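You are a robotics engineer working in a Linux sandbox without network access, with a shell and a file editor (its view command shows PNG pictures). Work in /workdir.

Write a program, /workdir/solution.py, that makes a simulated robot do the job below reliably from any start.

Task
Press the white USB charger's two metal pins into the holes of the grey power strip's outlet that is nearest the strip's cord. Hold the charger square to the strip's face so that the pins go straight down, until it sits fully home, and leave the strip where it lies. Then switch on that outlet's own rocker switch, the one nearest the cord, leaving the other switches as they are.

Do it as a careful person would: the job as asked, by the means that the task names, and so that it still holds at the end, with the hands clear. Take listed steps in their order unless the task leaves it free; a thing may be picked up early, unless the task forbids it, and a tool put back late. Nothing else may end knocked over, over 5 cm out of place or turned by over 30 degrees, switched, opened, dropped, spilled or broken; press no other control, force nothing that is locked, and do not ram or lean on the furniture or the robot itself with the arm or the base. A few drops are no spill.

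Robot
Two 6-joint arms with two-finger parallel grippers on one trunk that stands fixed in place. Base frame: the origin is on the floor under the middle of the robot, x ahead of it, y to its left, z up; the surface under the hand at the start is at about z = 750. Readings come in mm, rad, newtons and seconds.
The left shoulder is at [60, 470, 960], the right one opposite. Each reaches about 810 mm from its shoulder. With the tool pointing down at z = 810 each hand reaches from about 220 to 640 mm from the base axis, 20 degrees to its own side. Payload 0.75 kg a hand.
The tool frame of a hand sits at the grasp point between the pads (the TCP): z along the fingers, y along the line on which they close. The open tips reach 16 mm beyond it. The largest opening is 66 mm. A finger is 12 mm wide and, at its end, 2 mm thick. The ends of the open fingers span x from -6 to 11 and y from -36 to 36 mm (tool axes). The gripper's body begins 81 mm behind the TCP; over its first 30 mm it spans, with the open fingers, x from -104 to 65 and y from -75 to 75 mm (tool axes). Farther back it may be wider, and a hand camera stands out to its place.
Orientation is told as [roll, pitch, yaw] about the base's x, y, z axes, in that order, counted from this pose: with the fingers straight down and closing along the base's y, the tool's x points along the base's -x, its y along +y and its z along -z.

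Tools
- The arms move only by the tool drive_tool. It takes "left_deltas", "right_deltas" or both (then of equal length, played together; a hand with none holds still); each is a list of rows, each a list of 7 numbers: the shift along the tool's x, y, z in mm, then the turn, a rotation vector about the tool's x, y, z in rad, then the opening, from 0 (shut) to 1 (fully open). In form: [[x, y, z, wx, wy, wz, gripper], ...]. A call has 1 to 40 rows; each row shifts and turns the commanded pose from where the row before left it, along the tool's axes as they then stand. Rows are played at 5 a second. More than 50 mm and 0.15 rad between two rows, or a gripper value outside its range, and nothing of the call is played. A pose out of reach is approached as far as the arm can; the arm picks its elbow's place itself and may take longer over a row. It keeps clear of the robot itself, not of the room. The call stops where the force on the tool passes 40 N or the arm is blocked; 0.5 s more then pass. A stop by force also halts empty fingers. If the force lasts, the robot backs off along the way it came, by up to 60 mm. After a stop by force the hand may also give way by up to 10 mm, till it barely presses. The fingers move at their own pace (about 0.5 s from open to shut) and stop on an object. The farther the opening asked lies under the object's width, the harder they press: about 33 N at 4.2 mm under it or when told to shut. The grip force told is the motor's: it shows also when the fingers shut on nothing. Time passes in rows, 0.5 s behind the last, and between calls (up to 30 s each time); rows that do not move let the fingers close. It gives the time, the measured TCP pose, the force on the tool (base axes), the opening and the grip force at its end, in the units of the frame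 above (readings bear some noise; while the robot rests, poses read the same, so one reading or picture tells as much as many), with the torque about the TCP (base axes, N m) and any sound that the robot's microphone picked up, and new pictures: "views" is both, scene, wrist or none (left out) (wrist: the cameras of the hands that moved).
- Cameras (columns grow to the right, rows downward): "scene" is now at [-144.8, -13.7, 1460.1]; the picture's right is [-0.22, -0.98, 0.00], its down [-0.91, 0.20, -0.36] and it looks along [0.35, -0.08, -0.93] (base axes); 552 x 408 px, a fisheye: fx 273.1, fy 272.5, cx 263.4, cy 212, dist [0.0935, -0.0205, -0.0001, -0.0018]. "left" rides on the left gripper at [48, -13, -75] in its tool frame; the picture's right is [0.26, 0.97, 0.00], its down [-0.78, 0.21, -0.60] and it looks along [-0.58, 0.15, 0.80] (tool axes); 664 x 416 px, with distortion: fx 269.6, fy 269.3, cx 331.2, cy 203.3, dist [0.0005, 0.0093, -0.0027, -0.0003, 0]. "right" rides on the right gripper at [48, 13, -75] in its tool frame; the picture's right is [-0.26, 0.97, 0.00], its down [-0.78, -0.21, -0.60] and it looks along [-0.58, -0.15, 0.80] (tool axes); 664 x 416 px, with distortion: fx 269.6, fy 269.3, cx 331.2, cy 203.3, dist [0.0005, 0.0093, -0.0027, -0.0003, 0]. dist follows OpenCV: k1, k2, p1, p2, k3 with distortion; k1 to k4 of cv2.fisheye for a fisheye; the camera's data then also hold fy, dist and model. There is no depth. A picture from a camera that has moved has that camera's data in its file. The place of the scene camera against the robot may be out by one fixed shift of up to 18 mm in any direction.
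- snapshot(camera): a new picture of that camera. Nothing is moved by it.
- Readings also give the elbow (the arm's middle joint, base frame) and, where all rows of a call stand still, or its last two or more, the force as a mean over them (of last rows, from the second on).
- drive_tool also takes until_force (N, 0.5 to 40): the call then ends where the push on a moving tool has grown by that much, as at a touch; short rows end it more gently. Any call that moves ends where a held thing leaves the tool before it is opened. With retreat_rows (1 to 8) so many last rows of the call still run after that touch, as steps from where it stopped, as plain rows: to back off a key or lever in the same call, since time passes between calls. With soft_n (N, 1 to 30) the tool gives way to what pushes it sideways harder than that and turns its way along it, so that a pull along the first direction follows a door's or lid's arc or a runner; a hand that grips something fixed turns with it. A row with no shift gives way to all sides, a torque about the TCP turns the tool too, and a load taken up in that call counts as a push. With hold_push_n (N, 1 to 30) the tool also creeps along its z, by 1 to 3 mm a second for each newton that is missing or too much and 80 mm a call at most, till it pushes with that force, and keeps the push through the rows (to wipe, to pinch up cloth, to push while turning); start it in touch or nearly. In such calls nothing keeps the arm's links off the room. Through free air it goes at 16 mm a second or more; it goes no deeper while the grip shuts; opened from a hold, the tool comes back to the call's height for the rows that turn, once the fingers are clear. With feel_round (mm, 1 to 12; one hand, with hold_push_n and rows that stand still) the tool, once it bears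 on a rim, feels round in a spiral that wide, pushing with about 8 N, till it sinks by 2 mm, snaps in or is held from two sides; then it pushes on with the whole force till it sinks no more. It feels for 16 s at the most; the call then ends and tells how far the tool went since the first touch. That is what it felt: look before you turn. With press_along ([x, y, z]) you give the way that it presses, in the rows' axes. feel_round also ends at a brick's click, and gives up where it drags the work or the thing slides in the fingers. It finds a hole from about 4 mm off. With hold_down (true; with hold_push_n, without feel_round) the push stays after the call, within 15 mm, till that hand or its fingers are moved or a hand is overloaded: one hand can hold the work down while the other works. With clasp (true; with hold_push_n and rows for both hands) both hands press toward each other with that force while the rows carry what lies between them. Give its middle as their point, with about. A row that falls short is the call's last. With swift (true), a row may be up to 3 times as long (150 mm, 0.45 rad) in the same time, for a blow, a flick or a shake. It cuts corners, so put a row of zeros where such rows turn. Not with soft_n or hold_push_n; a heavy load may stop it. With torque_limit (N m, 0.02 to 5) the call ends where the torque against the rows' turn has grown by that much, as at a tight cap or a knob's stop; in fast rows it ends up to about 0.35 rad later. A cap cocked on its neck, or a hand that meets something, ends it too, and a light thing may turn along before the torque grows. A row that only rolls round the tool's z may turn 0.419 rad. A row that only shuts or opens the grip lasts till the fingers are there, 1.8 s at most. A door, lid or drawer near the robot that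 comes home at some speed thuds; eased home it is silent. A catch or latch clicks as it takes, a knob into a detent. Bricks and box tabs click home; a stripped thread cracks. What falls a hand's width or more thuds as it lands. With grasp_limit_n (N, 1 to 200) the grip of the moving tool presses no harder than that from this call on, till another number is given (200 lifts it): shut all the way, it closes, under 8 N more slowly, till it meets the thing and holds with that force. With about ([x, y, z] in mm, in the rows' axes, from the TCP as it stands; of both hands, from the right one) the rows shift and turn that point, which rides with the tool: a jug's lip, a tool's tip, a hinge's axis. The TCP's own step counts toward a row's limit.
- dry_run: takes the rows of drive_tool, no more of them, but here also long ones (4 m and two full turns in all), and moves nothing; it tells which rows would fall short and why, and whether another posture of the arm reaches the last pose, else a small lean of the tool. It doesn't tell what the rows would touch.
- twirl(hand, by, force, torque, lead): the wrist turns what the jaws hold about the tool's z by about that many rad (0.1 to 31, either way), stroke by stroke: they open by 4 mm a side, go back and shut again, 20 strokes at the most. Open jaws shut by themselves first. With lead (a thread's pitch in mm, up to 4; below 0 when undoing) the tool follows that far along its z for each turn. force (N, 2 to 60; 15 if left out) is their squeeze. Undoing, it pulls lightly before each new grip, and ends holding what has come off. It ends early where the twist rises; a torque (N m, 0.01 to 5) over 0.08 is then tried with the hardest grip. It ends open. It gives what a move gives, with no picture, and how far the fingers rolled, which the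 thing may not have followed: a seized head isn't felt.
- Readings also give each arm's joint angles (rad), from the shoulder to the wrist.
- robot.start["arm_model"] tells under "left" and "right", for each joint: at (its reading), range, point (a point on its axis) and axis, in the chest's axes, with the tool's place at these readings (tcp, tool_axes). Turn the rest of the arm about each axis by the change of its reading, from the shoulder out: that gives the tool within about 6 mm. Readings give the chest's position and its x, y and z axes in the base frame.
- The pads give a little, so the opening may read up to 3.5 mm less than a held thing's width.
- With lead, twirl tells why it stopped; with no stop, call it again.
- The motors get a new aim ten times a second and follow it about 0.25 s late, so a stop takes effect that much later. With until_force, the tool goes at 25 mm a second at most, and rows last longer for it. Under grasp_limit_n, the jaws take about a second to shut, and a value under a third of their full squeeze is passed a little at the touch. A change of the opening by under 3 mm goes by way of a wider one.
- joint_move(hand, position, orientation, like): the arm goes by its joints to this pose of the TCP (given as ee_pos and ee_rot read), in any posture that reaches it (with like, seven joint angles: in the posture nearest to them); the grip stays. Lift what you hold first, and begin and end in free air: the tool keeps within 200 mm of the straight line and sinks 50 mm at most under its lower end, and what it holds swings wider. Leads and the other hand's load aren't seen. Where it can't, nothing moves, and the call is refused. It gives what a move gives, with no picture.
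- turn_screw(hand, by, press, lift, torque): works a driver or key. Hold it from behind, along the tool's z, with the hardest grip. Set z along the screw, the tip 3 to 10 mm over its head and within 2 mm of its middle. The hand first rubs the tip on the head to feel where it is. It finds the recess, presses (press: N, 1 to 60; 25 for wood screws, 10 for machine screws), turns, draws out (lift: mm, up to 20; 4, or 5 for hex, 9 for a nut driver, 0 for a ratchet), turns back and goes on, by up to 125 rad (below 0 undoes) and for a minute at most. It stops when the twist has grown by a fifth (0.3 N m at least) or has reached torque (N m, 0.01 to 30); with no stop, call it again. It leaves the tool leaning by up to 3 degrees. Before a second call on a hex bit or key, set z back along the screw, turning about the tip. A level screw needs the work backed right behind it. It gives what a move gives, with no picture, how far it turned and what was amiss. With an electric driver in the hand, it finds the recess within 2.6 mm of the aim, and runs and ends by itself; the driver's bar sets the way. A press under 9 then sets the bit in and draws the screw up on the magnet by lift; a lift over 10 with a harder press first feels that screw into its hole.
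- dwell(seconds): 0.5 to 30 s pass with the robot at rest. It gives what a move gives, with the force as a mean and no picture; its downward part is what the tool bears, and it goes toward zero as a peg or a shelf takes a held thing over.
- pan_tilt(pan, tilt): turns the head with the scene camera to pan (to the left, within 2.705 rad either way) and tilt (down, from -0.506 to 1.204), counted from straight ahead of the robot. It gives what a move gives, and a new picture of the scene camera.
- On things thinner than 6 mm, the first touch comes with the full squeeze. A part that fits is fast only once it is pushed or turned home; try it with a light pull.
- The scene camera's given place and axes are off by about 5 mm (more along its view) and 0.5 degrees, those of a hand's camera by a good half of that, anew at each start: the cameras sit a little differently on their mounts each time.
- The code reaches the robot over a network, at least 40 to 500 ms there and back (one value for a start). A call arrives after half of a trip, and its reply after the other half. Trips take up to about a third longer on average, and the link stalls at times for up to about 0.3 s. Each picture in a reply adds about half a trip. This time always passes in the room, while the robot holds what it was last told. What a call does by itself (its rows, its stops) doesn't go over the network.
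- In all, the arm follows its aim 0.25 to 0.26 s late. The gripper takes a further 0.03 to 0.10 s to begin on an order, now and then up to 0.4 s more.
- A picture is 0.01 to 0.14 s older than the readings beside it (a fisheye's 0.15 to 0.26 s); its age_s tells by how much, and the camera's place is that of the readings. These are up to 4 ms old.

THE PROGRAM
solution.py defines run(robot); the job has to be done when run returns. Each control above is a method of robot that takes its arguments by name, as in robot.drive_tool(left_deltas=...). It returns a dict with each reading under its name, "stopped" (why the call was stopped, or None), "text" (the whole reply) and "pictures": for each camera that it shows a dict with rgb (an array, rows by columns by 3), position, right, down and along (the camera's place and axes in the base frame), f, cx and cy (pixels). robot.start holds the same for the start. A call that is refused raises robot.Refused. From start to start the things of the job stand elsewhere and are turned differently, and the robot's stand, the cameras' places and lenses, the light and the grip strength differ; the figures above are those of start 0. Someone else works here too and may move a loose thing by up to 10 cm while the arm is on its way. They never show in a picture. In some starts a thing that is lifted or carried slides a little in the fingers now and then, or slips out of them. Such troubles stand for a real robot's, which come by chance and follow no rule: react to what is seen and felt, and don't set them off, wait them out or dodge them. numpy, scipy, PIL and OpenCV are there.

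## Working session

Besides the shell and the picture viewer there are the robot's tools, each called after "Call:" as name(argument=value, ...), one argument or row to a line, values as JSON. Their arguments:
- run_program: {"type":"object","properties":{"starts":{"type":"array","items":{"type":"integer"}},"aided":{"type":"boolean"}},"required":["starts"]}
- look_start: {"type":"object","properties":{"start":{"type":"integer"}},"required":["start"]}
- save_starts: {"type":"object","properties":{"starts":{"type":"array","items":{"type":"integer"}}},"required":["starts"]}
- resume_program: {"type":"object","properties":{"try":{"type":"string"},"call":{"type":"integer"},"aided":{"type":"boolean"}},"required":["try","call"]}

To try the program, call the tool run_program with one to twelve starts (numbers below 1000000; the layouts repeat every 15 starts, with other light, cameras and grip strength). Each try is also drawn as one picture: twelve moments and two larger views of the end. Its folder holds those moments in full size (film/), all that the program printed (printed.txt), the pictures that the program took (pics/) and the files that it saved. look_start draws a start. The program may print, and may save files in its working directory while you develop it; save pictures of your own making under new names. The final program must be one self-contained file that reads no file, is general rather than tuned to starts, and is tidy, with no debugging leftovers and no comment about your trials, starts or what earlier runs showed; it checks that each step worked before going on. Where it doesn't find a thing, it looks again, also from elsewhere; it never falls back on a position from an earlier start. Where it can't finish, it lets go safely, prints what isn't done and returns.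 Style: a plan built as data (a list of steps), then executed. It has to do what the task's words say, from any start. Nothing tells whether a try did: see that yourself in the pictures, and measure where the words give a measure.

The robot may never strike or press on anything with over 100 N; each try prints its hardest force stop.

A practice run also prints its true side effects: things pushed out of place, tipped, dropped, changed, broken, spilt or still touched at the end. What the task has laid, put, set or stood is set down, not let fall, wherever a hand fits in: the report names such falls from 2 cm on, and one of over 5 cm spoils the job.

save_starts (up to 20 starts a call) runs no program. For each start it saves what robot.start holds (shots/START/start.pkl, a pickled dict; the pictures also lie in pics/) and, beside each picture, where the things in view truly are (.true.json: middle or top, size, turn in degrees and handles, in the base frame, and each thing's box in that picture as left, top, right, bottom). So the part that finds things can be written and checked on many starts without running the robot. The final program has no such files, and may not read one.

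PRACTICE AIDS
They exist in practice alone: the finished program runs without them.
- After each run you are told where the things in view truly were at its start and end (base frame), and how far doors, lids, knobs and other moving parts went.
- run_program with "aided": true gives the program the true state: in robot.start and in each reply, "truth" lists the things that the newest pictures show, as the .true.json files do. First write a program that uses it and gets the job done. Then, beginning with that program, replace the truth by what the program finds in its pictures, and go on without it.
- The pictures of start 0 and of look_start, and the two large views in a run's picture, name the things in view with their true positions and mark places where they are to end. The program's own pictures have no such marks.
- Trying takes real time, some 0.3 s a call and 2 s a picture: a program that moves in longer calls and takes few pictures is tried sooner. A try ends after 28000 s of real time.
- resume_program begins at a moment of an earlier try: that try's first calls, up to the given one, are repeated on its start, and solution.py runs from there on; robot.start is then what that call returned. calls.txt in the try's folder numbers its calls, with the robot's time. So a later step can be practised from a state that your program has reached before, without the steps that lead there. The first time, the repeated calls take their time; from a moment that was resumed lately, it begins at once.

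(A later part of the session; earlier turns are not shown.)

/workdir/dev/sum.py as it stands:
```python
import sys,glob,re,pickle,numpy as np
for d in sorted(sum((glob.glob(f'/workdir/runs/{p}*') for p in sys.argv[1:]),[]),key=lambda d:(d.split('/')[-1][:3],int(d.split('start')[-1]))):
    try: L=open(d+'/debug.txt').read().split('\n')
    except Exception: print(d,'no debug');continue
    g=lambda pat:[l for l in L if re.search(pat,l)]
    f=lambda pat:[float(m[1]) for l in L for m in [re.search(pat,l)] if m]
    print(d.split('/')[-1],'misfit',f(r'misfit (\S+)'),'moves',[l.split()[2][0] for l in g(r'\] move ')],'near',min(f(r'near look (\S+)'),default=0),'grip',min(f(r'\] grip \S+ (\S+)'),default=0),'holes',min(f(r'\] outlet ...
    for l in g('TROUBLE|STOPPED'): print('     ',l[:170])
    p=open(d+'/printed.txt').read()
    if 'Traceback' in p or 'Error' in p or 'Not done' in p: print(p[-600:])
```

Call:
run_program(
  starts=[45,46,47,48,49,50,51,52,53,54,55,56],
  aided=true,
)

```text
start 45: the program ran to its end; ended at 374 s after 127 calls; force stops 0; side effects: none; picture: runs/016_start45/film.png
truly, at the start (base frame, mm): USB charger middle [539.0, -43.0, 769.0], turned -163.0 degrees; power strip middle [368.0, 40.0, 766.0], turned 135.0 degrees; fifth outlet switch middle [325.0, -29.0, 784.0], turned to -11.0 degrees (shut -11.0, open 11.0); sealer outlet switch middle [356.0, 2.0, 784.0], turned to 11.0 degrees (shut -11.0, open 11.0); third outlet switch middle [386.0, 32.0, 784.0], turned to -11.0 degrees (shut -11.0, open 11.0); second outlet switch middle [416.0, 63.0, 784.0], turned to 11.0 degrees (shut -11.0, open 11.0); first outlet switch middle [446.0, 94.0, 784.0], turned to 11.0 degrees (shut -11.0, open 11.0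); sticky label middle [469.0, -263.0, 752.0], turned -59.0 degrees; backing paper middle [469.0, -263.0, 750.0], turned -59.0 degrees; blue marker pen middle [597.0, -238.0, 822.0], turned -57.0 degrees; mesh pen holder middle [570.0, -266.0, 796.0], turned -86.0 degrees; blue marker cap middle [597.0, -254.0, 768.0], turned -57.0 degrees; mix label middle [585.0, 270.0, 750.0], turned -78.0 degrees; backing paper middle [585.0, 270.0, 750.0], turned -78.0 degrees; pillow biscuit middle [409.0, -479.0, 755.0], turned -69.0 degrees; pillow biscuit middle [440.0, -484.0, 767.0], turned 23.0 degrees
truly, at the end (base frame, mm): USB charger middle [305.0, -7.0, 797.0], turned 136.0 degrees; power strip middle [369.0, 41.0, 766.0], turned 135.0 degrees; fifth outlet switch middle [326.0, -28.0, 784.0], turned to 11.0 degrees (shut -11.0, open 11.0); pillow biscuit middle [409.0, -479.0, 755.0], turned -69.0 degrees; chocolate tart middle [453.0, -482.0, 756.0], turned -72.0 degrees; chocolate tart middle [460.0, -532.0, 766.0], turned -33.0 degrees; biscuit bag middle [507.0, -499.0, 755.0]; sticky label middle [469.0, -263.0, 752.0], turned -59.0 degrees; backing paper middle [469.0, -263.0, 750.0], turned -59.0 degrees; tongs middle [600.0, 475.0, 765.0], turned -84.0 degrees; mesh pen holder middle [570.0, -266.0, 796.0], turned -86.0 degrees; blue marker pen middle [597.0, -238.0, 822.0], turned -57.0 degrees
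truly, parts that move: fifth outlet switch turns from -11 (shut) to 11 (open) degrees: -11 at the start, -11 to 11 on the way, 11 at the end; sealer outlet switch turns from -11 (shut) to 11 (open) degrees: 11 at the start, 11 to 11 on the way, 11 at the end; third outlet switch turns from -11 (shut) to 11 (open) degrees: -11 at the start, -11 to -11 on the way, -11 at the end; second outlet switch turns from -11 (shut) to 11 (open) degrees: 11 at the start, 11 to 11 on the way, 11 at the end; first outlet switch turns from -11 (shut) to 11 (open) degrees: 11 at the start, 11 to 11 on the way, 11 at the end
calls 127 cpu 21

start 46: the program ran to its end; ended at 328 s after 144 calls; force stops 0; side effects: none; picture: runs/016_start46/film.png
truly, at the start (base frame, mm): USB charger middle [362.0, -120.0, 769.0], turned 85.0 degrees; power strip middle [416.0, -54.0, 766.0], turned 88.0 degrees; fifth outlet switch middle [337.0, -69.0, 784.0], turned to -11.0 degrees (shut -11.0, open 11.0); sealer outlet switch middle [380.0, -71.0, 784.0], turned to 11.0 degrees (shut -11.0, open 11.0); third outlet switch middle [423.0, -72.0, 784.0], turned to -11.0 degrees (shut -11.0, open 11.0); second outlet switch middle [466.0, -74.0, 784.0], turned to 11.0 degrees (shut -11.0, open 11.0); blue marker pen middle [547.0, -238.0, 822.0], turned -57.0 degrees; sticky label middle [419.0, -263.0, 752.0], turned -59.0 degrees; backing paper middle [419.0, -263.0, 750.0], turned -59.0 degrees; mesh pen holder middle [520.0, -266.0, 796.0], turned -86.0 degrees; mix label middle [535.0, 270.0, 750.0], turned -78.0 degrees; blue marker cap middle [547.0, -254.0, 768.0], turned -57.0 degrees; tart label middle [585.0, 285.0, 750.0], turned -98.0 degrees; backing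 paper middle [585.0, 285.0, 750.0], turned -98.0 degrees; pillow biscuit middle [390.0, -484.0, 767.0], turned 23.0 degrees; pillow biscuit middle [359.0, -479.0, 755.0], turned -69.0 degrees
truly, at the end (base frame, mm): USB charger middle [335.0, -42.0, 797.0], turned 89.0 degrees; power strip middle [414.0, -57.0, 766.0], turned 88.0 degrees; pillow biscuit middle [390.0, -484.0, 767.0], turned 23.0 degrees; pillow biscuit middle [359.0, -479.0, 755.0], turned -69.0 degrees; pillow biscuit middle [384.0, -506.0, 765.0], turned 32.0 degrees; pillow biscuit middle [377.0, -485.0, 755.0], turned 16.0 degrees; pillow biscuit middle [382.0, -500.0, 755.0], turned 27.0 degrees; chocolate tart middle [403.0, -482.0, 756.0], turned -72.0 degrees; pillow biscuit middle [384.0, -517.0, 755.0], turned -3.0 degrees; chocolate tart middle [410.0, -532.0, 766.0], turned -33.0 degrees; pillow biscuit middle [404.0, -510.0, 755.0], turned 20.0 degrees; pillow biscuit middle [399.0, -536.0, 755.0], turned -68.0 degrees; pillow biscuit middle [421.0, -505.0, 755.0], turned -2.0 degrees; pillow biscuit middle [393.0, -556.0, 755.0], turned -102.0 degrees; pillow biscuit middle [437.0, -496.0, 755.0], turned -52.0 degrees; pillow biscuit middle [434.0, -520.0, 755.0], turned -60.0 degrees
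truly, parts that move: fifth outlet switch turns from -11 (shut) to 11 (open) degrees: -11 at the start, -11 to 11 on the way, 11 at the end; sealer outlet switch turns from -11 (shut) to 11 (open) degrees: 11 at the start, 11 to 11 on the way, 11 at the end; third outlet switch turns from -11 (shut) to 11 (open) degrees: -11 at the start, -11 to -11 on the way, -11 at the end; second outlet switch turns from -11 (shut) to 11 (open) degrees: 11 at the start, 11 to 11 on the way, 11 at the end; first outlet switch turns from -11 (shut) to 11 (open) degrees: 11 at the start, 11 to 11 on the way, 11 at the end; sealer arm turns from 0 (shut) to 70 (open) degrees: -0 at the start, -0 to -0 on the way, -0 at the end; kitchen scale tare button slides from 0 (shut) to 2 (open) mm: -0 at the start, -0 to -0 on the way, -0 at the end
calls 144 cpu 27

start 47: the program ran to its end; ended at 415 s after 149 calls; force stops 0; side effects: none; picture: runs/016_start47/film.png
truly, at the start (base frame, mm): USB charger middle [377.0, -33.0, 769.0], turned 38.0 degrees; power strip middle [460.0, 79.0, 766.0], turned 69.0 degrees; fifth outlet switch middle [380.0, 90.0, 784.0], turned to -11.0 degrees (shut -11.0, open 11.0); sealer outlet switch middle [420.0, 75.0, 784.0], turned to 11.0 degrees (shut -11.0, open 11.0); blue marker pen middle [547.0, -188.0, 822.0], turned -57.0 degrees; third outlet switch middle [460.0, 60.0, 784.0], turned to -11.0 degrees (shut -11.0, open 11.0); sticky label middle [419.0, -213.0, 752.0], turned -59.0 degrees; backing paper middle [419.0, -213.0, 750.0], turned -59.0 degrees; mesh pen holder middle [520.0, -216.0, 796.0], turned -86.0 degrees; blue marker cap middle [547.0, -204.0, 768.0], turned -57.0 degrees; mix label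 middle [535.0, 320.0, 750.0], turned -78.0 degrees; backing paper middle [535.0, 320.0, 750.0], turned -78.0 degrees; pillow biscuit middle [390.0, -434.0, 767.0], turned 23.0 degrees; pillow biscuit middle [359.0, -429.0, 755.0], turned -69.0 degrees; pillow biscuit middle [377.0, -435.0, 755.0], turned 16.0 degrees; chocolate tart middle [404.0, -432.0, 756.0], turned -72.0 degrees
truly, at the end (base frame, mm): USB charger middle [391.0, 117.0, 797.0], turned 69.0 degrees; power strip middle [461.0, 78.0, 766.0], turned 69.0 degrees; fifth outlet switch middle [381.0, 89.0, 784.0], turned to 11.0 degrees (shut -11.0, open 11.0); pillow biscuit middle [384.0, -456.0, 765.0], turned 32.0 degrees; pillow biscuit middle [390.0, -434.0, 767.0], turned 23.0 degrees; pillow biscuit middle [359.0, -429.0, 755.0], turned -69.0 degrees; pillow biscuit middle [377.0, -435.0, 755.0], turned 16.0 degrees; pillow biscuit middle [382.0, -450.0, 755.0], turned 27.0 degrees; pillow biscuit middle [384.0, -467.0, 755.0], turned -3.0 degrees; chocolate tart middle [410.0, -482.0, 766.0], turned -33.0 degrees; pillow biscuit middle [399.0, -486.0, 755.0], turned -68.0 degrees; pillow biscuit middle [404.0, -460.0, 755.0], turned 20.0 degrees; chocolate tart middle [404.0, -432.0, 756.0], turned -72.0 degrees; pillow biscuit middle [394.0, -506.0, 755.0], turned -102.0 degrees; pillow biscuit middle [421.0, -455.0, 755.0], turned -2.0 degrees; pillow biscuit middle [434.0, -470.0, 755.0], turned -60.0 degrees
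truly, parts that move: fifth outlet switch turns from -11 (shut) to 11 (open) degrees: -11 at the start, -11 to 11 on the way, 11 at the end; sealer outlet switch turns from -11 (shut) to 11 (open) degrees: 11 at the start, 11 to 11 on the way, 11 at the end; third outlet switch turns from -11 (shut) to 11 (open) degrees: -11 at the start, -11 to -11 on the way, -11 at the end; second outlet switch turns from -11 (shut) to 11 (open) degrees: 11 at the start, 11 to 11 on the way, 11 at the end; first outlet switch turns from -11 (shut) to 11 (open) degrees: 11 at the start, 11 to 11 on the way, 11 at the end; sealer arm turns from 0 (shut) to 70 (open) degrees: -0 at the start, -0 to -0 on the way, -0 at the end
calls 149 cpu 34

start 48: the program ran to its end; ended at 384 s after 160 calls; force stops 0; side effects: none; picture: runs/016_start48/film.png
truly, at the start (base frame, mm): USB charger middle [510.0, -93.0, 769.0], turned -143.0 degrees; power strip middle [445.0, 134.0, 766.0], turned 70.0 degrees; fifth outlet switch middle [364.0, 145.0, 784.0], turned to -11.0 degrees (shut -11.0, open 11.0); sealer outlet switch middle [405.0, 130.0, 784.0], turned to 11.0 degrees (shut -11.0, open 11.0); third outlet switch middle [445.0, 115.0, 784.0], turned to -11.0 degrees (shut -11.0, open 11.0); sticky label middle [469.0, -213.0, 752.0], turned -59.0 degrees; backing paper middle [469.0, -213.0, 750.0], turned -59.0 degrees; second outlet switch middle [486.0, 100.0, 784.0], turned to 11.0 degrees (shut -11.0, open 11.0); mix label middle [585.0, 320.0, 750.0], turned -78.0 degrees; backing paper middle [585.0, 320.0, 750.0], turned -78.0 degrees; blue marker pen middle [597.0, -188.0, 822.0], turned -57.0 degrees; first outlet switch middle [526.0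, 85.0, 784.0], turned to 11.0 degrees (shut -11.0, open 11.0); mesh pen holder middle [570.0, -216.0, 796.0], turned -86.0 degrees; tart label middle [635.0, 335.0, 750.0], turned -98.0 degrees; backing paper middle [635.0, 335.0, 750.0], turned -98.0 degrees; blue marker cap middle [597.0, -204.0, 768.0], turned -57.0 degrees
truly, at the end (base frame, mm): USB charger middle [374.0, 173.0, 797.0], turned 70.0 degrees; power strip middle [444.0, 134.0, 766.0], turned 70.0 degrees; fifth outlet switch middle [364.0, 145.0, 784.0], turned to 11.0 degrees (shut -11.0, open 11.0); pillow biscuit middle [409.0, -429.0, 755.0], turned -69.0 degrees; pillow biscuit middle [434.0, -456.0, 765.0], turned 32.0 degrees; pillow biscuit middle [440.0, -434.0, 767.0], turned 23.0 degrees; pillow biscuit middle [427.0, -435.0, 755.0], turned 16.0 degrees; pillow biscuit middle [432.0, -450.0, 755.0], turned 27.0 degrees; pillow biscuit middle [434.0, -467.0, 755.0], turned -3.0 degrees; chocolate tart middle [460.0, -482.0, 766.0], turned -33.0 degrees; chocolate tart middle [454.0, -432.0, 756.0], turned -72.0 degrees; pillow biscuit middle [449.0, -486.0, 755.0], turned -68.0 degrees; pillow biscuit middle [454.0, -460.0, 755.0], turned 20.0 degrees; pillow biscuit middle [444.0, -506.0, 755.0], turned -102.0 degrees; pillow biscuit middle [472.0, -455.0, 755.0], turned -2.0 degrees; pillow biscuit middle [484.0, -470.0, 755.0], turned -60.0 degrees
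truly, parts that move: fifth outlet switch turns from -11 (shut) to 11 (open) degrees: -11 at the start, -11 to 11 on the way, 11 at the end; sealer outlet switch turns from -11 (shut) to 11 (open) degrees: 11 at the start, 11 to 11 on the way, 11 at the end; third outlet switch turns from -11 (shut) to 11 (open) degrees: -11 at the start, -11 to -11 on the way, -11 at the end; second outlet switch turns from -11 (shut) to 11 (open) degrees: 11 at the start, 11 to 11 on the way, 11 at the end; first outlet switch turns from -11 (shut) to 11 (open) degrees: 11 at the start, 11 to 11 on the way, 11 at the end; kitchen scale tare button slides from 0 (shut) to 2 (open) mm: -0 at the start, -0 to -0 on the way, -0 at the end; sealer arm turns from 0 (shut) to 70 (open) degrees: -0 at the start, -0 to -0 on the way, -0 at the end
calls 160 cpu 28

start 49: the program ran to its end; ended at 415 s after 192 calls; force stops 0; side effects: none; picture: runs/016_start49/film.png
truly, at the start (base frame, mm): USB charger middle [500.0, -36.0, 769.0], turned 6.0 degrees; power strip middle [428.0, 98.0, 766.0], turned 73.0 degrees; fifth outlet switch middle [347.0, 104.0, 784.0], turned to -11.0 degrees (shut -11.0, open 11.0); blue marker pen middle [497.0, -138.0, 822.0], turned -57.0 degrees; mesh pen holder middle [470.0, -166.0, 796.0], turned -86.0 degrees; sticky label middle [369.0, -163.0, 752.0], turned -59.0 degrees; backing paper middle [369.0, -163.0, 750.0], turned -59.0 degrees; blue marker cap middle [497.0, -154.0, 768.0], turned -57.0 degrees; sealer outlet switch middle [388.0, 91.0, 784.0], turned to 11.0 degrees (shut -11.0, open 11.0); third outlet switch middle [429.0, 79.0, 784.0], turned to -11.0 degrees (shut -11.0, open 11.0); second outlet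 switch middle [471.0, 66.0, 784.0], turned to 11.0 degrees (shut -11.0, open 11.0); first outlet switch middle [512.0, 53.0, 784.0], turned to 11.0 degrees (shut -11.0, open 11.0); mix label middle [485.0, 370.0, 750.0], turned -78.0 degrees; backing paper middle [485.0, 370.0, 750.0], turned -78.0 degrees; tart label middle [535.0, 385.0, 750.0], turned -98.0 degrees; backing paper middle [535.0, 385.0, 750.0], turned -98.0 degrees
truly, at the end (base frame, mm): USB charger middle [356.0, 134.0, 797.0], turned 73.0 degrees; power strip middle [428.0, 99.0, 766.0], turned 73.0 degrees; fifth outlet switch middle [348.0, 105.0, 784.0], turned to 11.0 degrees (shut -11.0, open 11.0); chocolate tart middle [360.0, -432.0, 766.0], turned -33.0 degrees; pillow biscuit middle [334.0, -406.0, 765.0], turned 32.0 degrees; pillow biscuit middle [340.0, -384.0, 767.0], turned 23.0 degrees; pillow biscuit middle [344.0, -456.0, 755.0], turned -102.0 degrees; pillow biscuit middle [334.0, -417.0, 755.0], turned -3.0 degrees; pillow biscuit middle [349.0, -436.0, 755.0], turned -68.0 degrees; pillow biscuit middle [332.0, -400.0, 755.0], turned 27.0 degrees; pillow biscuit middle [354.0, -410.0, 755.0], turned 20.0 degrees; pillow biscuit middle [327.0, -385.0, 755.0], turned 16.0 degrees; pillow biscuit middle [309.0, -379.0, 755.0], turned -69.0 degrees; pillow biscuit middle [372.0, -405.0, 755.0], turned -2.0 degrees; chocolate tart middle [354.0, -382.0, 756.0], turned -72.0 degrees; pillow biscuit middle [384.0, -420.0, 755.0], turned -60.0 degrees
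truly, parts that move: fifth outlet switch turns from -11 (shut) to 11 (open) degrees: -11 at the start, -11 to 11 on the way, 11 at the end; sealer outlet switch turns from -11 (shut) to 11 (open) degrees: 11 at the start, 11 to 11 on the way, 11 at the end; third outlet switch turns from -11 (shut) to 11 (open) degrees: -11 at the start, -11 to -11 on the way, -11 at the end; second outlet switch turns from -11 (shut) to 11 (open) degrees: 11 at the start, 11 to 11 on the way, 11 at the end; first outlet switch turns from -11 (shut) to 11 (open) degrees: 11 at the start, 11 to 11 on the way, 11 at the end; kitchen scale tare button slides from 0 (shut) to 2 (open) mm: -0 at the start, -0 to -0 on the way, -0 at the end; sealer arm turns from 0 (shut) to 70 (open) degrees: -0 at the start, -0 to -0 on the way, -0 at the end
calls 192 cpu 28

start 50: the program ran to its end; ended at 383 s after 175 calls; force stops 0; side effects: none; picture: runs/016_start50/film.png
truly, at the start (base frame, mm): USB charger middle [404.0, -115.0, 769.0], turned -27.0 degrees; power strip middle [440.0, 91.0, 766.0], turned 108.0 degrees; fifth outlet switch middle [370.0, 49.0, 784.0], turned to -11.0 degrees (shut -11.0, open 11.0); sealer outlet switch middle [411.0, 63.0, 784.0], turned to 11.0 degrees (shut -11.0, open 11.0); third outlet switch middle [452.0, 76.0, 784.0], turned to -11.0 degrees (shut -11.0, open 11.0); sticky label middle [469.0, -213.0, 752.0], turned -59.0 degrees; backing paper middle [469.0, -213.0, 750.0], turned -59.0 degrees; blue marker pen middle [597.0, -188.0, 822.0], turned -57.0 degrees; second outlet switch middle [493.0, 90.0, 784.0], turned to 11.0 degrees (shut -11.0, open 11.0); mesh pen holder middle [570.0, -216.0, 796.0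], turned -86.0 degrees; first outlet switch middle [534.0, 103.0, 784.0], turned to 11.0 degrees (shut -11.0, open 11.0); blue marker cap middle [597.0, -204.0, 768.0], turned -57.0 degrees; pillow biscuit middle [409.0, -429.0, 755.0], turned -69.0 degrees; pillow biscuit middle [440.0, -434.0, 767.0], turned 23.0 degrees; pillow biscuit middle [427.0, -435.0, 755.0], turned 16.0 degrees; chocolate tart middle [454.0, -432.0, 756.0], turned -72.0 degrees
truly, at the end (base frame, mm): USB charger middle [361.0, 78.0, 797.0], turned 109.0 degrees; power strip middle [440.0, 91.0, 766.0], turned 108.0 degrees; fifth outlet switch middle [370.0, 50.0, 784.0], turned to 11.0 degrees (shut -11.0, open 11.0); pillow biscuit middle [409.0, -429.0, 755.0], turned -69.0 degrees; pillow biscuit middle [440.0, -434.0, 767.0], turned 23.0 degrees; pillow biscuit middle [427.0, -435.0, 755.0], turned 16.0 degrees; pillow biscuit middle [432.0, -450.0, 755.0], turned 27.0 degrees; chocolate tart middle [460.0, -482.0, 766.0], turned -33.0 degrees; chocolate tart middle [454.0, -432.0, 756.0], turned -72.0 degrees; biscuit bag middle [507.0, -449.0, 755.0]; tongs middle [600.0, 525.0, 765.0], turned -84.0 degrees; sticky label middle [469.0, -213.0, 752.0], turned -59.0 degrees; backing paper middle [469.0, -213.0, 750.0], turned -59.0 degrees; mix label middle [585.0, 320.0, 750.0], turned -78.0 degrees; sealer arm middle [622.0, -703.0, 920.0], turned to -0.0 degrees (shut 0.0, open 70.0); mesh pen holder middle [570.0, -216.0, 796.0], turned -86.0 degrees
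truly, parts that move: fifth outlet switch turns from -11 (shut) to 11 (open) degrees: -11 at the start, -11 to 11 on the way, 11 at the end; sealer outlet switch turns from -11 (shut) to 11 (open) degrees: 11 at the start, 11 to 11 on the way, 11 at the end; third outlet switch turns from -11 (shut) to 11 (open) degrees: -11 at the start, -11 to -11 on the way, -11 at the end; second outlet switch turns from -11 (shut) to 11 (open) degrees: 11 at the start, 11 to 11 on the way, 11 at the end; first outlet switch turns from -11 (shut) to 11 (open) degrees: 11 at the start, 11 to 11 on the way, 11 at the end; kitchen scale tare button slides from 0 (shut) to 2 (open) mm: -0 at the start, -0 to -0 on the way, -0 at the end; sealer arm turns from 0 (shut) to 70 (open) degrees: -0 at the start, -0 to -0 on the way, -0 at the end
calls 175 cpu 28

start 51: the program ran to its end; ended at 323 s after 140 calls; force stops 0; side effects: none; picture: runs/016_start51/film.png
truly, at the start (base frame, mm): USB charger middle [328.0, -20.0, 769.0], turned -119.0 degrees; power strip middle [352.0, 202.0, 766.0], turned 37.0 degrees; second outlet switch middle [367.0, 151.0, 784.0], turned to 11.0 degrees (shut -11.0, open 11.0); third outlet switch middle [342.0, 186.0, 784.0], turned to -11.0 degrees (shut -11.0, open 11.0); sealer outlet switch middle [316.0, 220.0, 784.0], turned to 11.0 degrees (shut -11.0, open 11.0); sticky label middle [419.0, -163.0, 752.0], turned -59.0 degrees; blue marker pen middle [547.0, -138.0, 822.0], turned -57.0 degrees; mesh pen holder middle [520.0, -166.0, 796.0], turned -86.0 degrees; mix label middle [535.0, 370.0, 750.0], turned -78.0 degrees; backing paper middle [535.0, 370.0, 750.0], turned -78.0 degrees; blue marker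 cap middle [547.0, -154.0, 768.0], turned -57.0 degrees; tongs middle [550.0, 576.0, 765.0], turned -84.0 degrees; tart label middle [585.0, 385.0, 750.0], turned -98.0 degrees; backing paper middle [585.0, 385.0, 750.0], turned -98.0 degrees; kitchen scale tare button middle [693.0, 389.0, 769.0], slid to -0.0 (shut 0.0, open 2.0)
truly, at the end (base frame, mm): USB charger middle [314.0, 272.0, 797.0], turned 36.0 degrees; power strip middle [352.0, 202.0, 766.0], turned 37.0 degrees; fifth outlet switch middle [290.0, 254.0, 784.0], turned to 11.0 degrees (shut -11.0, open 11.0); pillow biscuit middle [384.0, -406.0, 765.0], turned 32.0 degrees; pillow biscuit middle [390.0, -384.0, 767.0], turned 23.0 degrees; chocolate tart middle [410.0, -432.0, 766.0], turned -33.0 degrees; pillow biscuit middle [384.0, -417.0, 755.0], turned -3.0 degrees; pillow biscuit middle [394.0, -456.0, 755.0], turned -102.0 degrees; pillow biscuit middle [359.0, -379.0, 755.0], turned -69.0 degrees; pillow biscuit middle [382.0, -400.0, 755.0], turned 27.0 degrees; pillow biscuit middle [399.0, -436.0, 755.0], turned -68.0 degrees; pillow biscuit middle [377.0, -385.0, 755.0], turned 16.0 degrees; pillow biscuit middle [404.0, -410.0, 755.0], turned 20.0 degrees; chocolate tart middle [404.0, -382.0, 756.0], turned -72.0 degrees; pillow biscuit middle [422.0, -405.0, 755.0], turned -2.0 degrees; pillow biscuit middle [434.0, -420.0, 755.0], turned -60.0 degrees
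truly, parts that move: second outlet switch turns from -11 (shut) to 11 (open) degrees: 11 at the start, 11 to 11 on the way, 11 at the end; third outlet switch turns from -11 (shut) to 11 (open) degrees: -11 at the start, -11 to -11 on the way, -11 at the end; sealer outlet switch turns from -11 (shut) to 11 (open) degrees: 11 at the start, 11 to 11 on the way, 11 at the end; kitchen scale tare button slides from 0 (shut) to 2 (open) mm: -0 at the start, -0 to -0 on the way, -0 at the end; first outlet switch turns from -11 (shut) to 11 (open) degrees: 11 at the start, 11 to 11 on the way, 11 at the end; fifth outlet switch turns from -11 (shut) to 11 (open) degrees: -11 at the start, -11 to 11 on the way, 11 at the end; sealer arm turns from 0 (shut) to 70 (open) degrees: -0 at the start, -0 to -0 on the way, -0 at the end
calls 140 cpu 30

start 52: the program ran to its end; ended at 324 s after 131 calls; force stops 0; side effects: none; picture: runs/016_start52/film.png
truly, at the start (base frame, mm): USB charger middle [368.0, -25.0, 769.0], turned 137.0 degrees; power strip middle [382.0, 106.0, 766.0], turned 115.0 degrees; fifth outlet switch middle [318.0, 56.0, 784.0], turned to -11.0 degrees (shut -11.0, open 11.0); blue marker pen middle [497.0, -188.0, 822.0], turned -57.0 degrees; sticky label middle [369.0, -213.0, 752.0], turned -59.0 degrees; backing paper middle [369.0, -213.0, 750.0], turned -59.0 degrees; mesh pen holder middle [470.0, -216.0, 796.0], turned -86.0 degrees; sealer outlet switch middle [357.0, 74.0, 784.0], turned to 11.0 degrees (shut -11.0, open 11.0); third outlet switch middle [396.0, 93.0, 784.0], turned to -11.0 degrees (shut -11.0, open 11.0); second outlet switch middle [435.0, 111.0, 784.0], turned to 11.0 degrees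 (shut -11.0, open 11.0); blue marker cap middle [497.0, -204.0, 768.0], turned -57.0 degrees; first outlet switch middle [474.0, 130.0, 784.0], turned to 11.0 degrees (shut -11.0, open 11.0); pillow biscuit middle [340.0, -434.0, 767.0], turned 23.0 degrees; pillow biscuit middle [309.0, -429.0, 755.0], turned -69.0 degrees; mix label middle [485.0, 320.0, 750.0], turned -78.0 degrees; backing paper middle [485.0, 320.0, 750.0], turned -78.0 degrees
truly, at the end (base frame, mm): USB charger middle [304.0, 85.0, 797.0], turned 115.0 degrees; power strip middle [381.0, 107.0, 766.0], turned 115.0 degrees; fifth outlet switch middle [317.0, 58.0, 784.0], turned to 11.0 degrees (shut -11.0, open 11.0); pillow biscuit middle [340.0, -434.0, 767.0], turned 23.0 degrees; pillow biscuit middle [334.0, -456.0, 765.0], turned 32.0 degrees; chocolate tart middle [360.0, -482.0, 766.0], turned -33.0 degrees; pillow biscuit middle [309.0, -429.0, 755.0], turned -69.0 degrees; pillow biscuit middle [327.0, -435.0, 755.0], turned 16.0 degrees; pillow biscuit middle [332.0, -450.0, 755.0], turned 27.0 degrees; pillow biscuit middle [334.0, -467.0, 755.0], turned -3.0 degrees; chocolate tart middle [354.0, -432.0, 756.0], turned -72.0 degrees; pillow biscuit middle [354.0, -460.0, 755.0], turned 20.0 degrees; pillow biscuit middle [349.0, -486.0, 755.0], turned -68.0 degrees; pillow biscuit middle [344.0, -506.0, 755.0], turned -102.0 degrees; pillow biscuit middle [372.0, -455.0, 755.0], turned -2.0 degrees; pillow biscuit middle [384.0, -470.0, 755.0], turned -60.0 degrees
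truly, parts that move: fifth outlet switch turns from -11 (shut) to 11 (open) degrees: -11 at the start, -11 to 11 on the way, 11 at the end; sealer outlet switch turns from -11 (shut) to 11 (open) degrees: 11 at the start, 11 to 11 on the way, 11 at the end; third outlet switch turns from -11 (shut) to 11 (open) degrees: -11 at the start, -11 to -11 on the way, -11 at the end; second outlet switch turns from -11 (shut) to 11 (open) degrees: 11 at the start, 11 to 11 on the way, 11 at the end; first outlet switch turns from -11 (shut) to 11 (open) degrees: 11 at the start, 11 to 11 on the way, 11 at the end; kitchen scale tare button slides from 0 (shut) to 2 (open) mm: -0 at the start, -0 to -0 on the way, -0 at the end; sealer arm turns from 0 (shut) to 70 (open) degrees: -0 at the start, -0 to -0 on the way, -0 at the end
calls 131 cpu 18

start 53: the program ran to its end; ended at 535 s after 248 calls; force stops 0; side effects: none; picture: runs/016_start53/film.png
truly, at the start (base frame, mm): USB charger middle [346.0, -149.0, 769.0], turned -169.0 degrees; power strip middle [389.0, 135.0, 766.0], turned 119.0 degrees; fifth outlet switch middle [328.0, 81.0, 784.0], turned to -11.0 degrees (shut -11.0, open 11.0); sealer outlet switch middle [366.0, 102.0, 784.0], turned to 11.0 degrees (shut -11.0, open 11.0); third outlet switch middle [403.0, 122.0, 784.0], turned to -11.0 degrees (shut -11.0, open 11.0); blue marker pen middle [547.0, -238.0, 822.0], turned -57.0 degrees; sticky label middle [419.0, -263.0, 752.0], turned -59.0 degrees; backing paper middle [419.0, -263.0, 750.0], turned -59.0 degrees; second outlet switch middle [441.0, 143.0, 784.0], turned to 11.0 degrees (shut -11.0, open 11.0); mesh pen holder middle [520.0, -266.0, 796.0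], turned -86.0 degrees; first outlet switch middle [479.0, 163.0, 784.0], turned to 11.0 degrees (shut -11.0, open 11.0); mix label middle [535.0, 270.0, 750.0], turned -78.0 degrees; backing paper middle [535.0, 270.0, 750.0], turned -78.0 degrees
truly, at the end (base frame, mm): USB charger middle [314.0, 108.0, 797.0], turned 119.0 degrees; power strip middle [389.0, 135.0, 766.0], turned 118.0 degrees; fifth outlet switch middle [328.0, 82.0, 784.0], turned to 11.0 degrees (shut -11.0, open 11.0); pillow biscuit middle [390.0, -484.0, 767.0], turned 23.0 degrees; pillow biscuit middle [359.0, -479.0, 755.0], turned -69.0 degrees; pillow biscuit middle [384.0, -506.0, 765.0], turned 32.0 degrees; pillow biscuit middle [377.0, -485.0, 755.0], turned 16.0 degrees; pillow biscuit middle [382.0, -500.0, 755.0], turned 27.0 degrees; pillow biscuit middle [384.0, -517.0, 755.0], turned -3.0 degrees; chocolate tart middle [403.0, -482.0, 756.0], turned -72.0 degrees; chocolate tart middle [410.0, -532.0, 766.0], turned -33.0 degrees; pillow biscuit middle [404.0, -510.0, 755.0], turned 20.0 degrees; pillow biscuit middle [399.0, -536.0, 755.0], turned -68.0 degrees; pillow biscuit middle [421.0, -505.0, 755.0], turned -2.0 degrees; pillow biscuit middle [393.0, -556.0, 755.0], turned -102.0 degrees; pillow biscuit middle [437.0, -496.0, 755.0], turned -52.0 degrees
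truly, parts that move: fifth outlet switch turns from -11 (shut) to 11 (open) degrees: -11 at the start, -11 to 11 on the way, 11 at the end; sealer outlet switch turns from -11 (shut) to 11 (open) degrees: 11 at the start, 11 to 11 on the way, 11 at the end; third outlet switch turns from -11 (shut) to 11 (open) degrees: -11 at the start, -11 to -11 on the way, -11 at the end; second outlet switch turns from -11 (shut) to 11 (open) degrees: 11 at the start, 11 to 11 on the way, 11 at the end; first outlet switch turns from -11 (shut) to 11 (open) degrees: 11 at the start, 11 to 11 on the way, 11 at the end; kitchen scale tare button slides from 0 (shut) to 2 (open) mm: -0 at the start, -0 to -0 on the way, -0 at the end; sealer arm turns from 0 (shut) to 70 (open) degrees: -0 at the start, -0 to -0 on the way, -0 at the end
steer the pins over the holes: the charger has slid too far in the fingers
bring it to the outlet: the charger has slid too far in the fingers
calls 248 cpu 47

start 54: the program ran to its end; ended at 626 s after 264 calls; force stops 0; side effects: none; picture: runs/016_start54/film.png
truly, at the start (base frame, mm): USB charger middle [606.0, -91.0, 769.0], turned 64.0 degrees; power strip middle [426.0, 35.0, 766.0], turned 106.0 degrees; fifth outlet switch middle [355.0, -5.0, 784.0], turned to -11.0 degrees (shut -11.0, open 11.0); sealer outlet switch middle [397.0, 8.0, 784.0], turned to 11.0 degrees (shut -11.0, open 11.0); third outlet switch middle [438.0, 20.0, 784.0], turned to -11.0 degrees (shut -11.0, open 11.0); second outlet switch middle [479.0, 32.0, 784.0], turned to 11.0 degrees (shut -11.0, open 11.0); first outlet switch middle [521.0, 44.0, 784.0], turned to 11.0 degrees (shut -11.0, open 11.0); blue marker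 pen middle [597.0, -238.0, 822.0], turned -57.0 degrees; sticky label middle [469.0, -263.0, 752.0], turned -59.0 degrees; backing paper middle [469.0, -263.0, 750.0], turned -59.0 degrees; mesh pen holder middle [570.0, -266.0, 796.0], turned -86.0 degrees; blue marker cap middle [597.0, -254.0, 768.0], turned -57.0 degrees; mix label middle [585.0, 270.0, 750.0], turned -78.0 degrees; backing paper middle [585.0, 270.0, 750.0], turned -78.0 degrees; pillow biscuit middle [440.0, -484.0, 767.0], turned 23.0 degrees; pillow biscuit middle [409.0, -479.0, 755.0], turned -69.0 degrees
truly, at the end (base frame, mm): USB charger middle [346.0, 24.0, 797.0], turned 106.0 degrees; power strip middle [425.0, 36.0, 766.0], turned 107.0 degrees; fifth outlet switch middle [355.0, -4.0, 784.0], turned to 11.0 degrees (shut -11.0, open 11.0); chocolate tart middle [453.0, -482.0, 756.0], turned -72.0 degrees; chocolate tart middle [460.0, -532.0, 766.0], turned -33.0 degrees; biscuit bag middle [507.0, -499.0, 755.0]; sticky label middle [469.0, -263.0, 752.0], turned -59.0 degrees; backing paper middle [469.0, -263.0, 750.0], turned -59.0 degrees; tongs middle [600.0, 475.0, 765.0], turned -84.0 degrees; mesh pen holder middle [570.0, -266.0, 796.0], turned -86.0 degrees; blue marker pen middle [597.0, -238.0, 822.0], turned -57.0 degrees; mix label middle [585.0, 270.0, 750.0], turned -78.0 degrees; backing paper middle [585.0, 270.0, 750.0], turned -78.0 degrees
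truly, parts that move: fifth outlet switch turns from -11 (shut) to 11 (open) degrees: -11 at the start, -11 to 11 on the way, 11 at the end; sealer outlet switch turns from -11 (shut) to 11 (open) degrees: 11 at the start, 11 to 11 on the way, 11 at the end; third outlet switch turns from -11 (shut) to 11 (open) degrees: -11 at the start, -11 to -11 on the way, -11 at the end; second outlet switch turns from -11 (shut) to 11 (open) degrees: 11 at the start, 11 to 11 on the way, 11 at the end; first outlet switch turns from -11 (shut) to 11 (open) degrees: 11 at the start, 11 to 11 on the way, 11 at the end; kitchen scale tare button slides from 0 (shut) to 2 (open) mm: -0 at the start, -0 to -0 on the way, -0 at the end
steer the pins over the holes: the charger has slid too far in the fingers
steer the pins over the holes: the charger has slid too far in the fingers
calls 264 cpu 38

start 55: the program ran to its end; ended at 427 s after 165 calls; force stops 0; side effects: none; picture: runs/016_start55/film.png
truly, at the start (base frame, mm): USB charger middle [478.0, -128.0, 769.0], turned -62.0 degrees; power strip middle [369.0, 33.0, 766.0], turned 102.0 degrees; fifth outlet switch middle [295.0, -1.0, 784.0], turned to -11.0 degrees (shut -11.0, open 11.0); sealer outlet switch middle [338.0, 8.0, 784.0], turned to 11.0 degrees (shut -11.0, open 11.0); third outlet switch middle [380.0, 17.0, 784.0], turned to -11.0 degrees (shut -11.0, open 11.0); second outlet switch middle [422.0, 26.0, 784.0], turned to 11.0 degrees (shut -11.0, open 11.0); first outlet switch middle [464.0, 35.0, 784.0], turned to 11.0 degrees (shut -11.0, open 11.0); sticky label middle [469.0, -213.0, 752.0], turned -59.0 degrees; backing paper middle [469.0, -213.0, 750.0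], turned -59.0 degrees; blue marker pen middle [597.0, -188.0, 822.0], turned -57.0 degrees; mix label middle [585.0, 320.0, 750.0], turned -78.0 degrees; mesh pen holder middle [570.0, -216.0, 796.0], turned -86.0 degrees; tart label middle [635.0, 335.0, 750.0], turned -98.0 degrees
truly, at the end (base frame, mm): USB charger middle [289.0, 28.0, 796.0], turned 102.0 degrees; power strip middle [369.0, 33.0, 766.0], turned 102.0 degrees; fifth outlet switch middle [296.0, -2.0, 784.0], turned to 11.0 degrees (shut -11.0, open 11.0); pillow biscuit middle [409.0, -429.0, 755.0], turned -69.0 degrees; pillow biscuit middle [427.0, -435.0, 755.0], turned 16.0 degrees; chocolate tart middle [460.0, -482.0, 766.0], turned -33.0 degrees; chocolate tart middle [454.0, -432.0, 756.0], turned -72.0 degrees; biscuit bag middle [507.0, -449.0, 755.0]; sticky label middle [469.0, -213.0, 752.0], turned -59.0 degrees; backing paper middle [469.0, -213.0, 750.0], turned -59.0 degrees; tongs middle [600.0, 526.0, 765.0], turned -84.0 degrees; sealer arm middle [622.0, -703.0, 920.0], turned to -0.0 degrees (shut 0.0, open 70.0); mix label middle [585.0, 320.0, 750.0], turned -78.0 degrees; mesh pen holder middle [570.0, -216.0, 796.0], turned -86.0 degrees; blue marker pen middle [597.0, -188.0, 822.0], turned -57.0 degrees
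truly, parts that move: fifth outlet switch turns from -11 (shut) to 11 (open) degrees: -11 at the start, -11 to 11 on the way, 11 at the end; sealer outlet switch turns from -11 (shut) to 11 (open) degrees: 11 at the start, 11 to 11 on the way, 11 at the end; third outlet switch turns from -11 (shut) to 11 (open) degrees: -11 at the start, -11 to -11 on the way, -11 at the end; second outlet switch turns from -11 (shut) to 11 (open) degrees: 11 at the start, 11 to 11 on the way, 11 at the end; first outlet switch turns from -11 (shut) to 11 (open) degrees: 11 at the start, 11 to 11 on the way, 11 at the end; sealer arm turns from 0 (shut) to 70 (open) degrees: -0 at the start, -0 to -0 on the way, -0 at the end
calls 165 cpu 32

start 56: the program ran to its end; ended at 354 s after 150 calls; force stops 0; side effects: none; picture: runs/016_start56/film.png
truly, at the start (base frame, mm): USB charger middle [359.0, -135.0, 769.0], turned 178.0 degrees; power strip middle [522.0, -51.0, 766.0], turned 85.0 degrees; fifth outlet switch middle [441.0, -62.0, 784.0], turned to -11.0 degrees (shut -11.0, open 11.0); third outlet switch middle [527.0, -70.0, 784.0], turned to -11.0 degrees (shut -11.0, open 11.0); second outlet switch middle [570.0, -74.0, 784.0], turned to 11.0 degrees (shut -11.0, open 11.0); first outlet switch middle [613.0, -78.0, 784.0], turned to 11.0 degrees (shut -11.0, open 11.0); mix label middle [585.0, 270.0, 750.0], turned -78.0 degrees; backing paper middle [585.0, 270.0, 750.0], turned -78.0 degrees; sticky label middle [469.0, -263.0, 752.0], turned -59.0 degrees; backing paper middle [469.0, -263.0, 750.0], turned -59.0 degrees; blue marker pen middle [597.0, -238.0, 822.0], turned -57.0 degrees; mesh pen holder middle [570.0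, -266.0, 796.0], turned -86.0 degrees; tart label middle [635.0, 285.0, 750.0], turned -98.0 degrees; backing paper middle [635.0, 285.0, 750.0], turned -98.0 degrees; blue marker cap middle [597.0, -254.0, 768.0], turned -57.0 degrees
truly, at the end (base frame, mm): USB charger middle [444.0, -33.0, 797.0], turned 85.0 degrees; power strip middle [522.0, -52.0, 766.0], turned 85.0 degrees; pillow biscuit middle [409.0, -479.0, 755.0], turned -69.0 degrees; pillow biscuit middle [440.0, -484.0, 767.0], turned 23.0 degrees; pillow biscuit middle [434.0, -506.0, 765.0], turned 32.0 degrees; pillow biscuit middle [427.0, -485.0, 755.0], turned 16.0 degrees; pillow biscuit middle [432.0, -500.0, 755.0], turned 27.0 degrees; pillow biscuit middle [434.0, -517.0, 755.0], turned -3.0 degrees; chocolate tart middle [453.0, -482.0, 756.0], turned -72.0 degrees; chocolate tart middle [460.0, -532.0, 766.0], turned -33.0 degrees; pillow biscuit middle [454.0, -510.0, 755.0], turned 20.0 degrees; pillow biscuit middle [449.0, -536.0, 755.0], turned -68.0 degrees; pillow biscuit middle [443.0, -556.0, 755.0], turned -102.0 degrees; pillow biscuit middle [471.0, -505.0, 755.0], turned -2.0 degrees; pillow biscuit middle [487.0, -496.0, 755.0], turned -52.0 degrees; pillow biscuit middle [484.0, -520.0, 755.0], turned -60.0 degrees
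truly, parts that move: fifth outlet switch turns from -11 (shut) to 11 (open) degrees: -11 at the start, -11 to 11 on the way, 11 at the end; third outlet switch turns from -11 (shut) to 11 (open) degrees: -11 at the start, -11 to -11 on the way, -11 at the end; second outlet switch turns from -11 (shut) to 11 (open) degrees: 11 at the start, 11 to 11 on the way, 11 at the end; first outlet switch turns from -11 (shut) to 11 (open) degrees: 11 at the start, 11 to 11 on the way, 11 at the end; sealer outlet switch turns from -11 (shut) to 11 (open) degrees: 11 at the start, 11 to 11 on the way, 11 at the end
calls 150 cpu 33
```

```bash
cd /workdir; python3 dev/sum.py 016 | cut -c1-250; for d in runs/016_start*; do echo -n "$d: "; awk '/== set the pins/{f=1} /== see that/{f=0} f' $d/debug.txt | grep -E "press [0-9]|depth" | tail -4 | sed -E 's/\[-?[0-9.]+, -?[0-9.]+, (-?[0-9.]+)\]/F\1/; s/ +/ /g; s/^\[[0-9]+\] //' | tr '\n' '|'; grep poked $d/debug.txt; done
```

```text
016_start45 misfit [1.58] moves ['r'] near 0.9 grip 0.82 holes 4.0 looks 3 pokes 1 pre [1.0] insp [('0.85', '0.28'), ('0.82', '0.26')]
016_start46 misfit [1.27] moves ['r', 'l'] near 0.92 grip 0.74 holes 9.0 looks 3 pokes 1 pre [1.0] insp [('0.95', '-0.2'), ('0.96', '-0.16')]
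016_start47 misfit [0.88] moves ['r', 'l'] near 0.95 grip 0.83 holes 8.0 looks 4 pokes 1 pre [0.81] insp [('0.98', '-0.39'), ('0.97', '-0.38')]
016_start48 misfit [1.23] moves ['r', 'l'] near 0.86 grip 0.85 holes 9.0 looks 4 pokes 1 pre [0.85] insp [('0.82', '-0.53'), ('0.91', '-0.08'), ('0.98', '0.25')]
016_start49 misfit [1.26] moves ['r', 'l'] near 0.94 grip 0.86 holes 7.0 looks 4 pokes 1 pre [0.92] insp [('0.94', '-0.57'), ('0.95', '-0.28')]
016_start50 misfit [1.22] moves ['r', 'l'] near 0.93 grip 0.81 holes 9.0 looks 3 pokes 1 pre [0.9] insp [('0.88', '0.14'), ('0.90', '0.24')]
016_start51 misfit [1.73] moves ['r', 'l'] near 0.91 grip 0.9 holes 9.0 looks 3 pokes 1 pre [0.96] insp [('0.95', '-0.17'), ('1.00', '-0.15')]
016_start52 misfit [1.86] moves ['l'] near 0.94 grip 0.9 holes 8.0 looks 4 pokes 1 pre [0.79] insp [('0.98', '-0.31'), ('0.99', '-0.12')]
016_start53 misfit [1.42] moves ['r', 'l', 'l', 'l'] near 0.92 grip 0.81 holes 10.0 looks 3 pokes 1 pre [0.99] insp [('0.92', '-0.12'), ('0.99', '0.06')]
      [96] TROUBLE the charger has slid too far in the fingers
      [145] TROUBLE the charger has slid too far in the fingers
016_start54 misfit [0.92] moves ['r', 'l', 'l', 'l'] near 0.92 grip 0.85 holes 10.0 looks 3 pokes 1 pre [0.98] insp [('0.95', '-0.53'), ('0.94', '-0.08')]
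      [103] TROUBLE the charger has slid too far in the fingers
      [152] TROUBLE the charger has slid too far in the fingers
016_start55 misfit [2.44] moves ['r', 'l'] near 0.92 grip 0.83 holes 9.0 looks 3 pokes 1 pre [0.72] insp [('0.91', '-0.24'), ('0.87', '-0.02')]
016_start56 misfit [1.01] moves ['r', 'l'] near 0.94 grip 0.89 holes 9.0 looks 4 pokes 1 pre [0.75] insp [('0.97', '-0.32'), ('1.00', '-0.31')]
runs/016_start45: depth [ 1.18 0.2 -8.55]|press 6 [0.72 0.89 5.35] F14.8 []|press 9 [0.74 0.98 1.14] F19.6 ['heard: snap']|press 9 [0.76 0.86 1.14] F12.7 []|[117] poked [  6.26 -37.67   3.72]
runs/016_start46: depth [ 0.85 -0.42 -10.22]|press 6 [ 1.12 -1.05 3.4 ] F18.4 []|press 9 [ 0.94 -0.43 -0.48] F17.6 ['heard: snap']|press 9 [ 0.67 0.03 -0.5 ] F6.8 []|[137] poked [  5.57 -38.24   3.06]
runs/016_start47: depth [ 0.97 -0.54 -9.15]|press 6 [ 1.04 -0.82 4.58] F18.9 []|press 9 [ 0.79 -0.85 0.58] F19.2 ['heard: snap']|press 9 [ 0.74 -0.91 0.58] F16.6 []|[141] poked [  6.67 -36.12   2.75]
runs/016_start48: depth [-0.28 -0.06 -8.47]|press 6 [-0.44 -0.43 4.76] F16.8 []|press 9 [-0.47 -0.31 0.73] F18.0 ['heard: snap']|press 9 [-0.45 -0.42 0.73] F17.5 []|[150] poked [  6.91 -36.13   2.79]
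runs/016_start49: press 6 [ 0.63 -0.37 5.14] F18.9 []|press 6 [ 0.66 -0.33 4.84] F17.6 []|press 9 [ 0.32 -0.21 1.03] F18.9 ['heard: snap']|press 9 [ 0.35 -0.3 1.02] F22.2 []|[176] poked [  5.78 -37.27   2.67]
runs/016_start50: press 6 [ 0.84 -0.94 5.81] F18.9 []|press 9 [ 0.43 -0.7 5.03] F17.0 []|press 12 [0.33 0.5 1.3 ] F22.1 ['heard: snap']|press 12 [0.27 0.52 1.2 ] F25.4 []|[164] poked [  6.35 -37.72   2.43]
runs/016_start51: depth [ 0.35 -0.08 -9. ]|press 6 [ 0.09 -0.11 4.9 ] F20.8 []|press 9 [ 0.12 -0.17 0.98] F17.9 ['heard: snap']|press 9 [ 0.22 -0.17 0.88] F22.5 []|[133] poked [  4.16 -35.2    2.95]
runs/016_start52: press 6 [-0.63 -0.67 6.08] F18.0 []|press 9 [-0.52 -0.67 5.57] F25.6 []|press 12 [-1.37 1.31 1.89] F24.9 ['heard: snap']|press 12 [-1.15 1.15 1.69] F32.4 []|[123] poked [  6.79 -37.97   4.21]
runs/016_start53: depth [ 0.52 -2.07 -9.16]|press 6 [ 1.31 -1.4 4.62] F17.0 []|press 9 [0.35 0.24 1.54] F19.1 ['heard: snap']|press 9 [0.43 0.2 1.42] F22.8 []|[241] poked [  6.28 -37.95   2.98]
runs/016_start54: press 6 [ 0.14 -0.92 5.12] F18.3 []|press 9 [ 0.12 -0.79 4.54] F22.8 []|press 12 [-0.66 0.4 1.31] F24.2 ['heard: snap']|press 12 [-0.38 0.23 1.15] F30.6 []|[254] poked [  6.19 -37.2    4.06]
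runs/016_start55: press 6.00 [ 0.42 -0.97 5.01] F17.2 []|depth [ 0.15 -1.04 -8.99]|press 6 [-0.18 -0.72 1.64] F20.0 ['heard: snap']|press 6 [-0.14 -0.44 1.62] F15.2 []|[154] poked [  7.62 -35.24   3.73]
runs/016_start56: press 6 [ 0.77 -1.49 5.75] F17.6 []|press 9 [ 0.87 -1.38 5.44] F21.6 []|press 12 [ 0.45 -0.6 1.41] F23.7 ['heard: snap']|press 12 [ 0.53 -0.61 1.41] F26.6 []|[143] poked [  5.42 -37.88   2.23]
```

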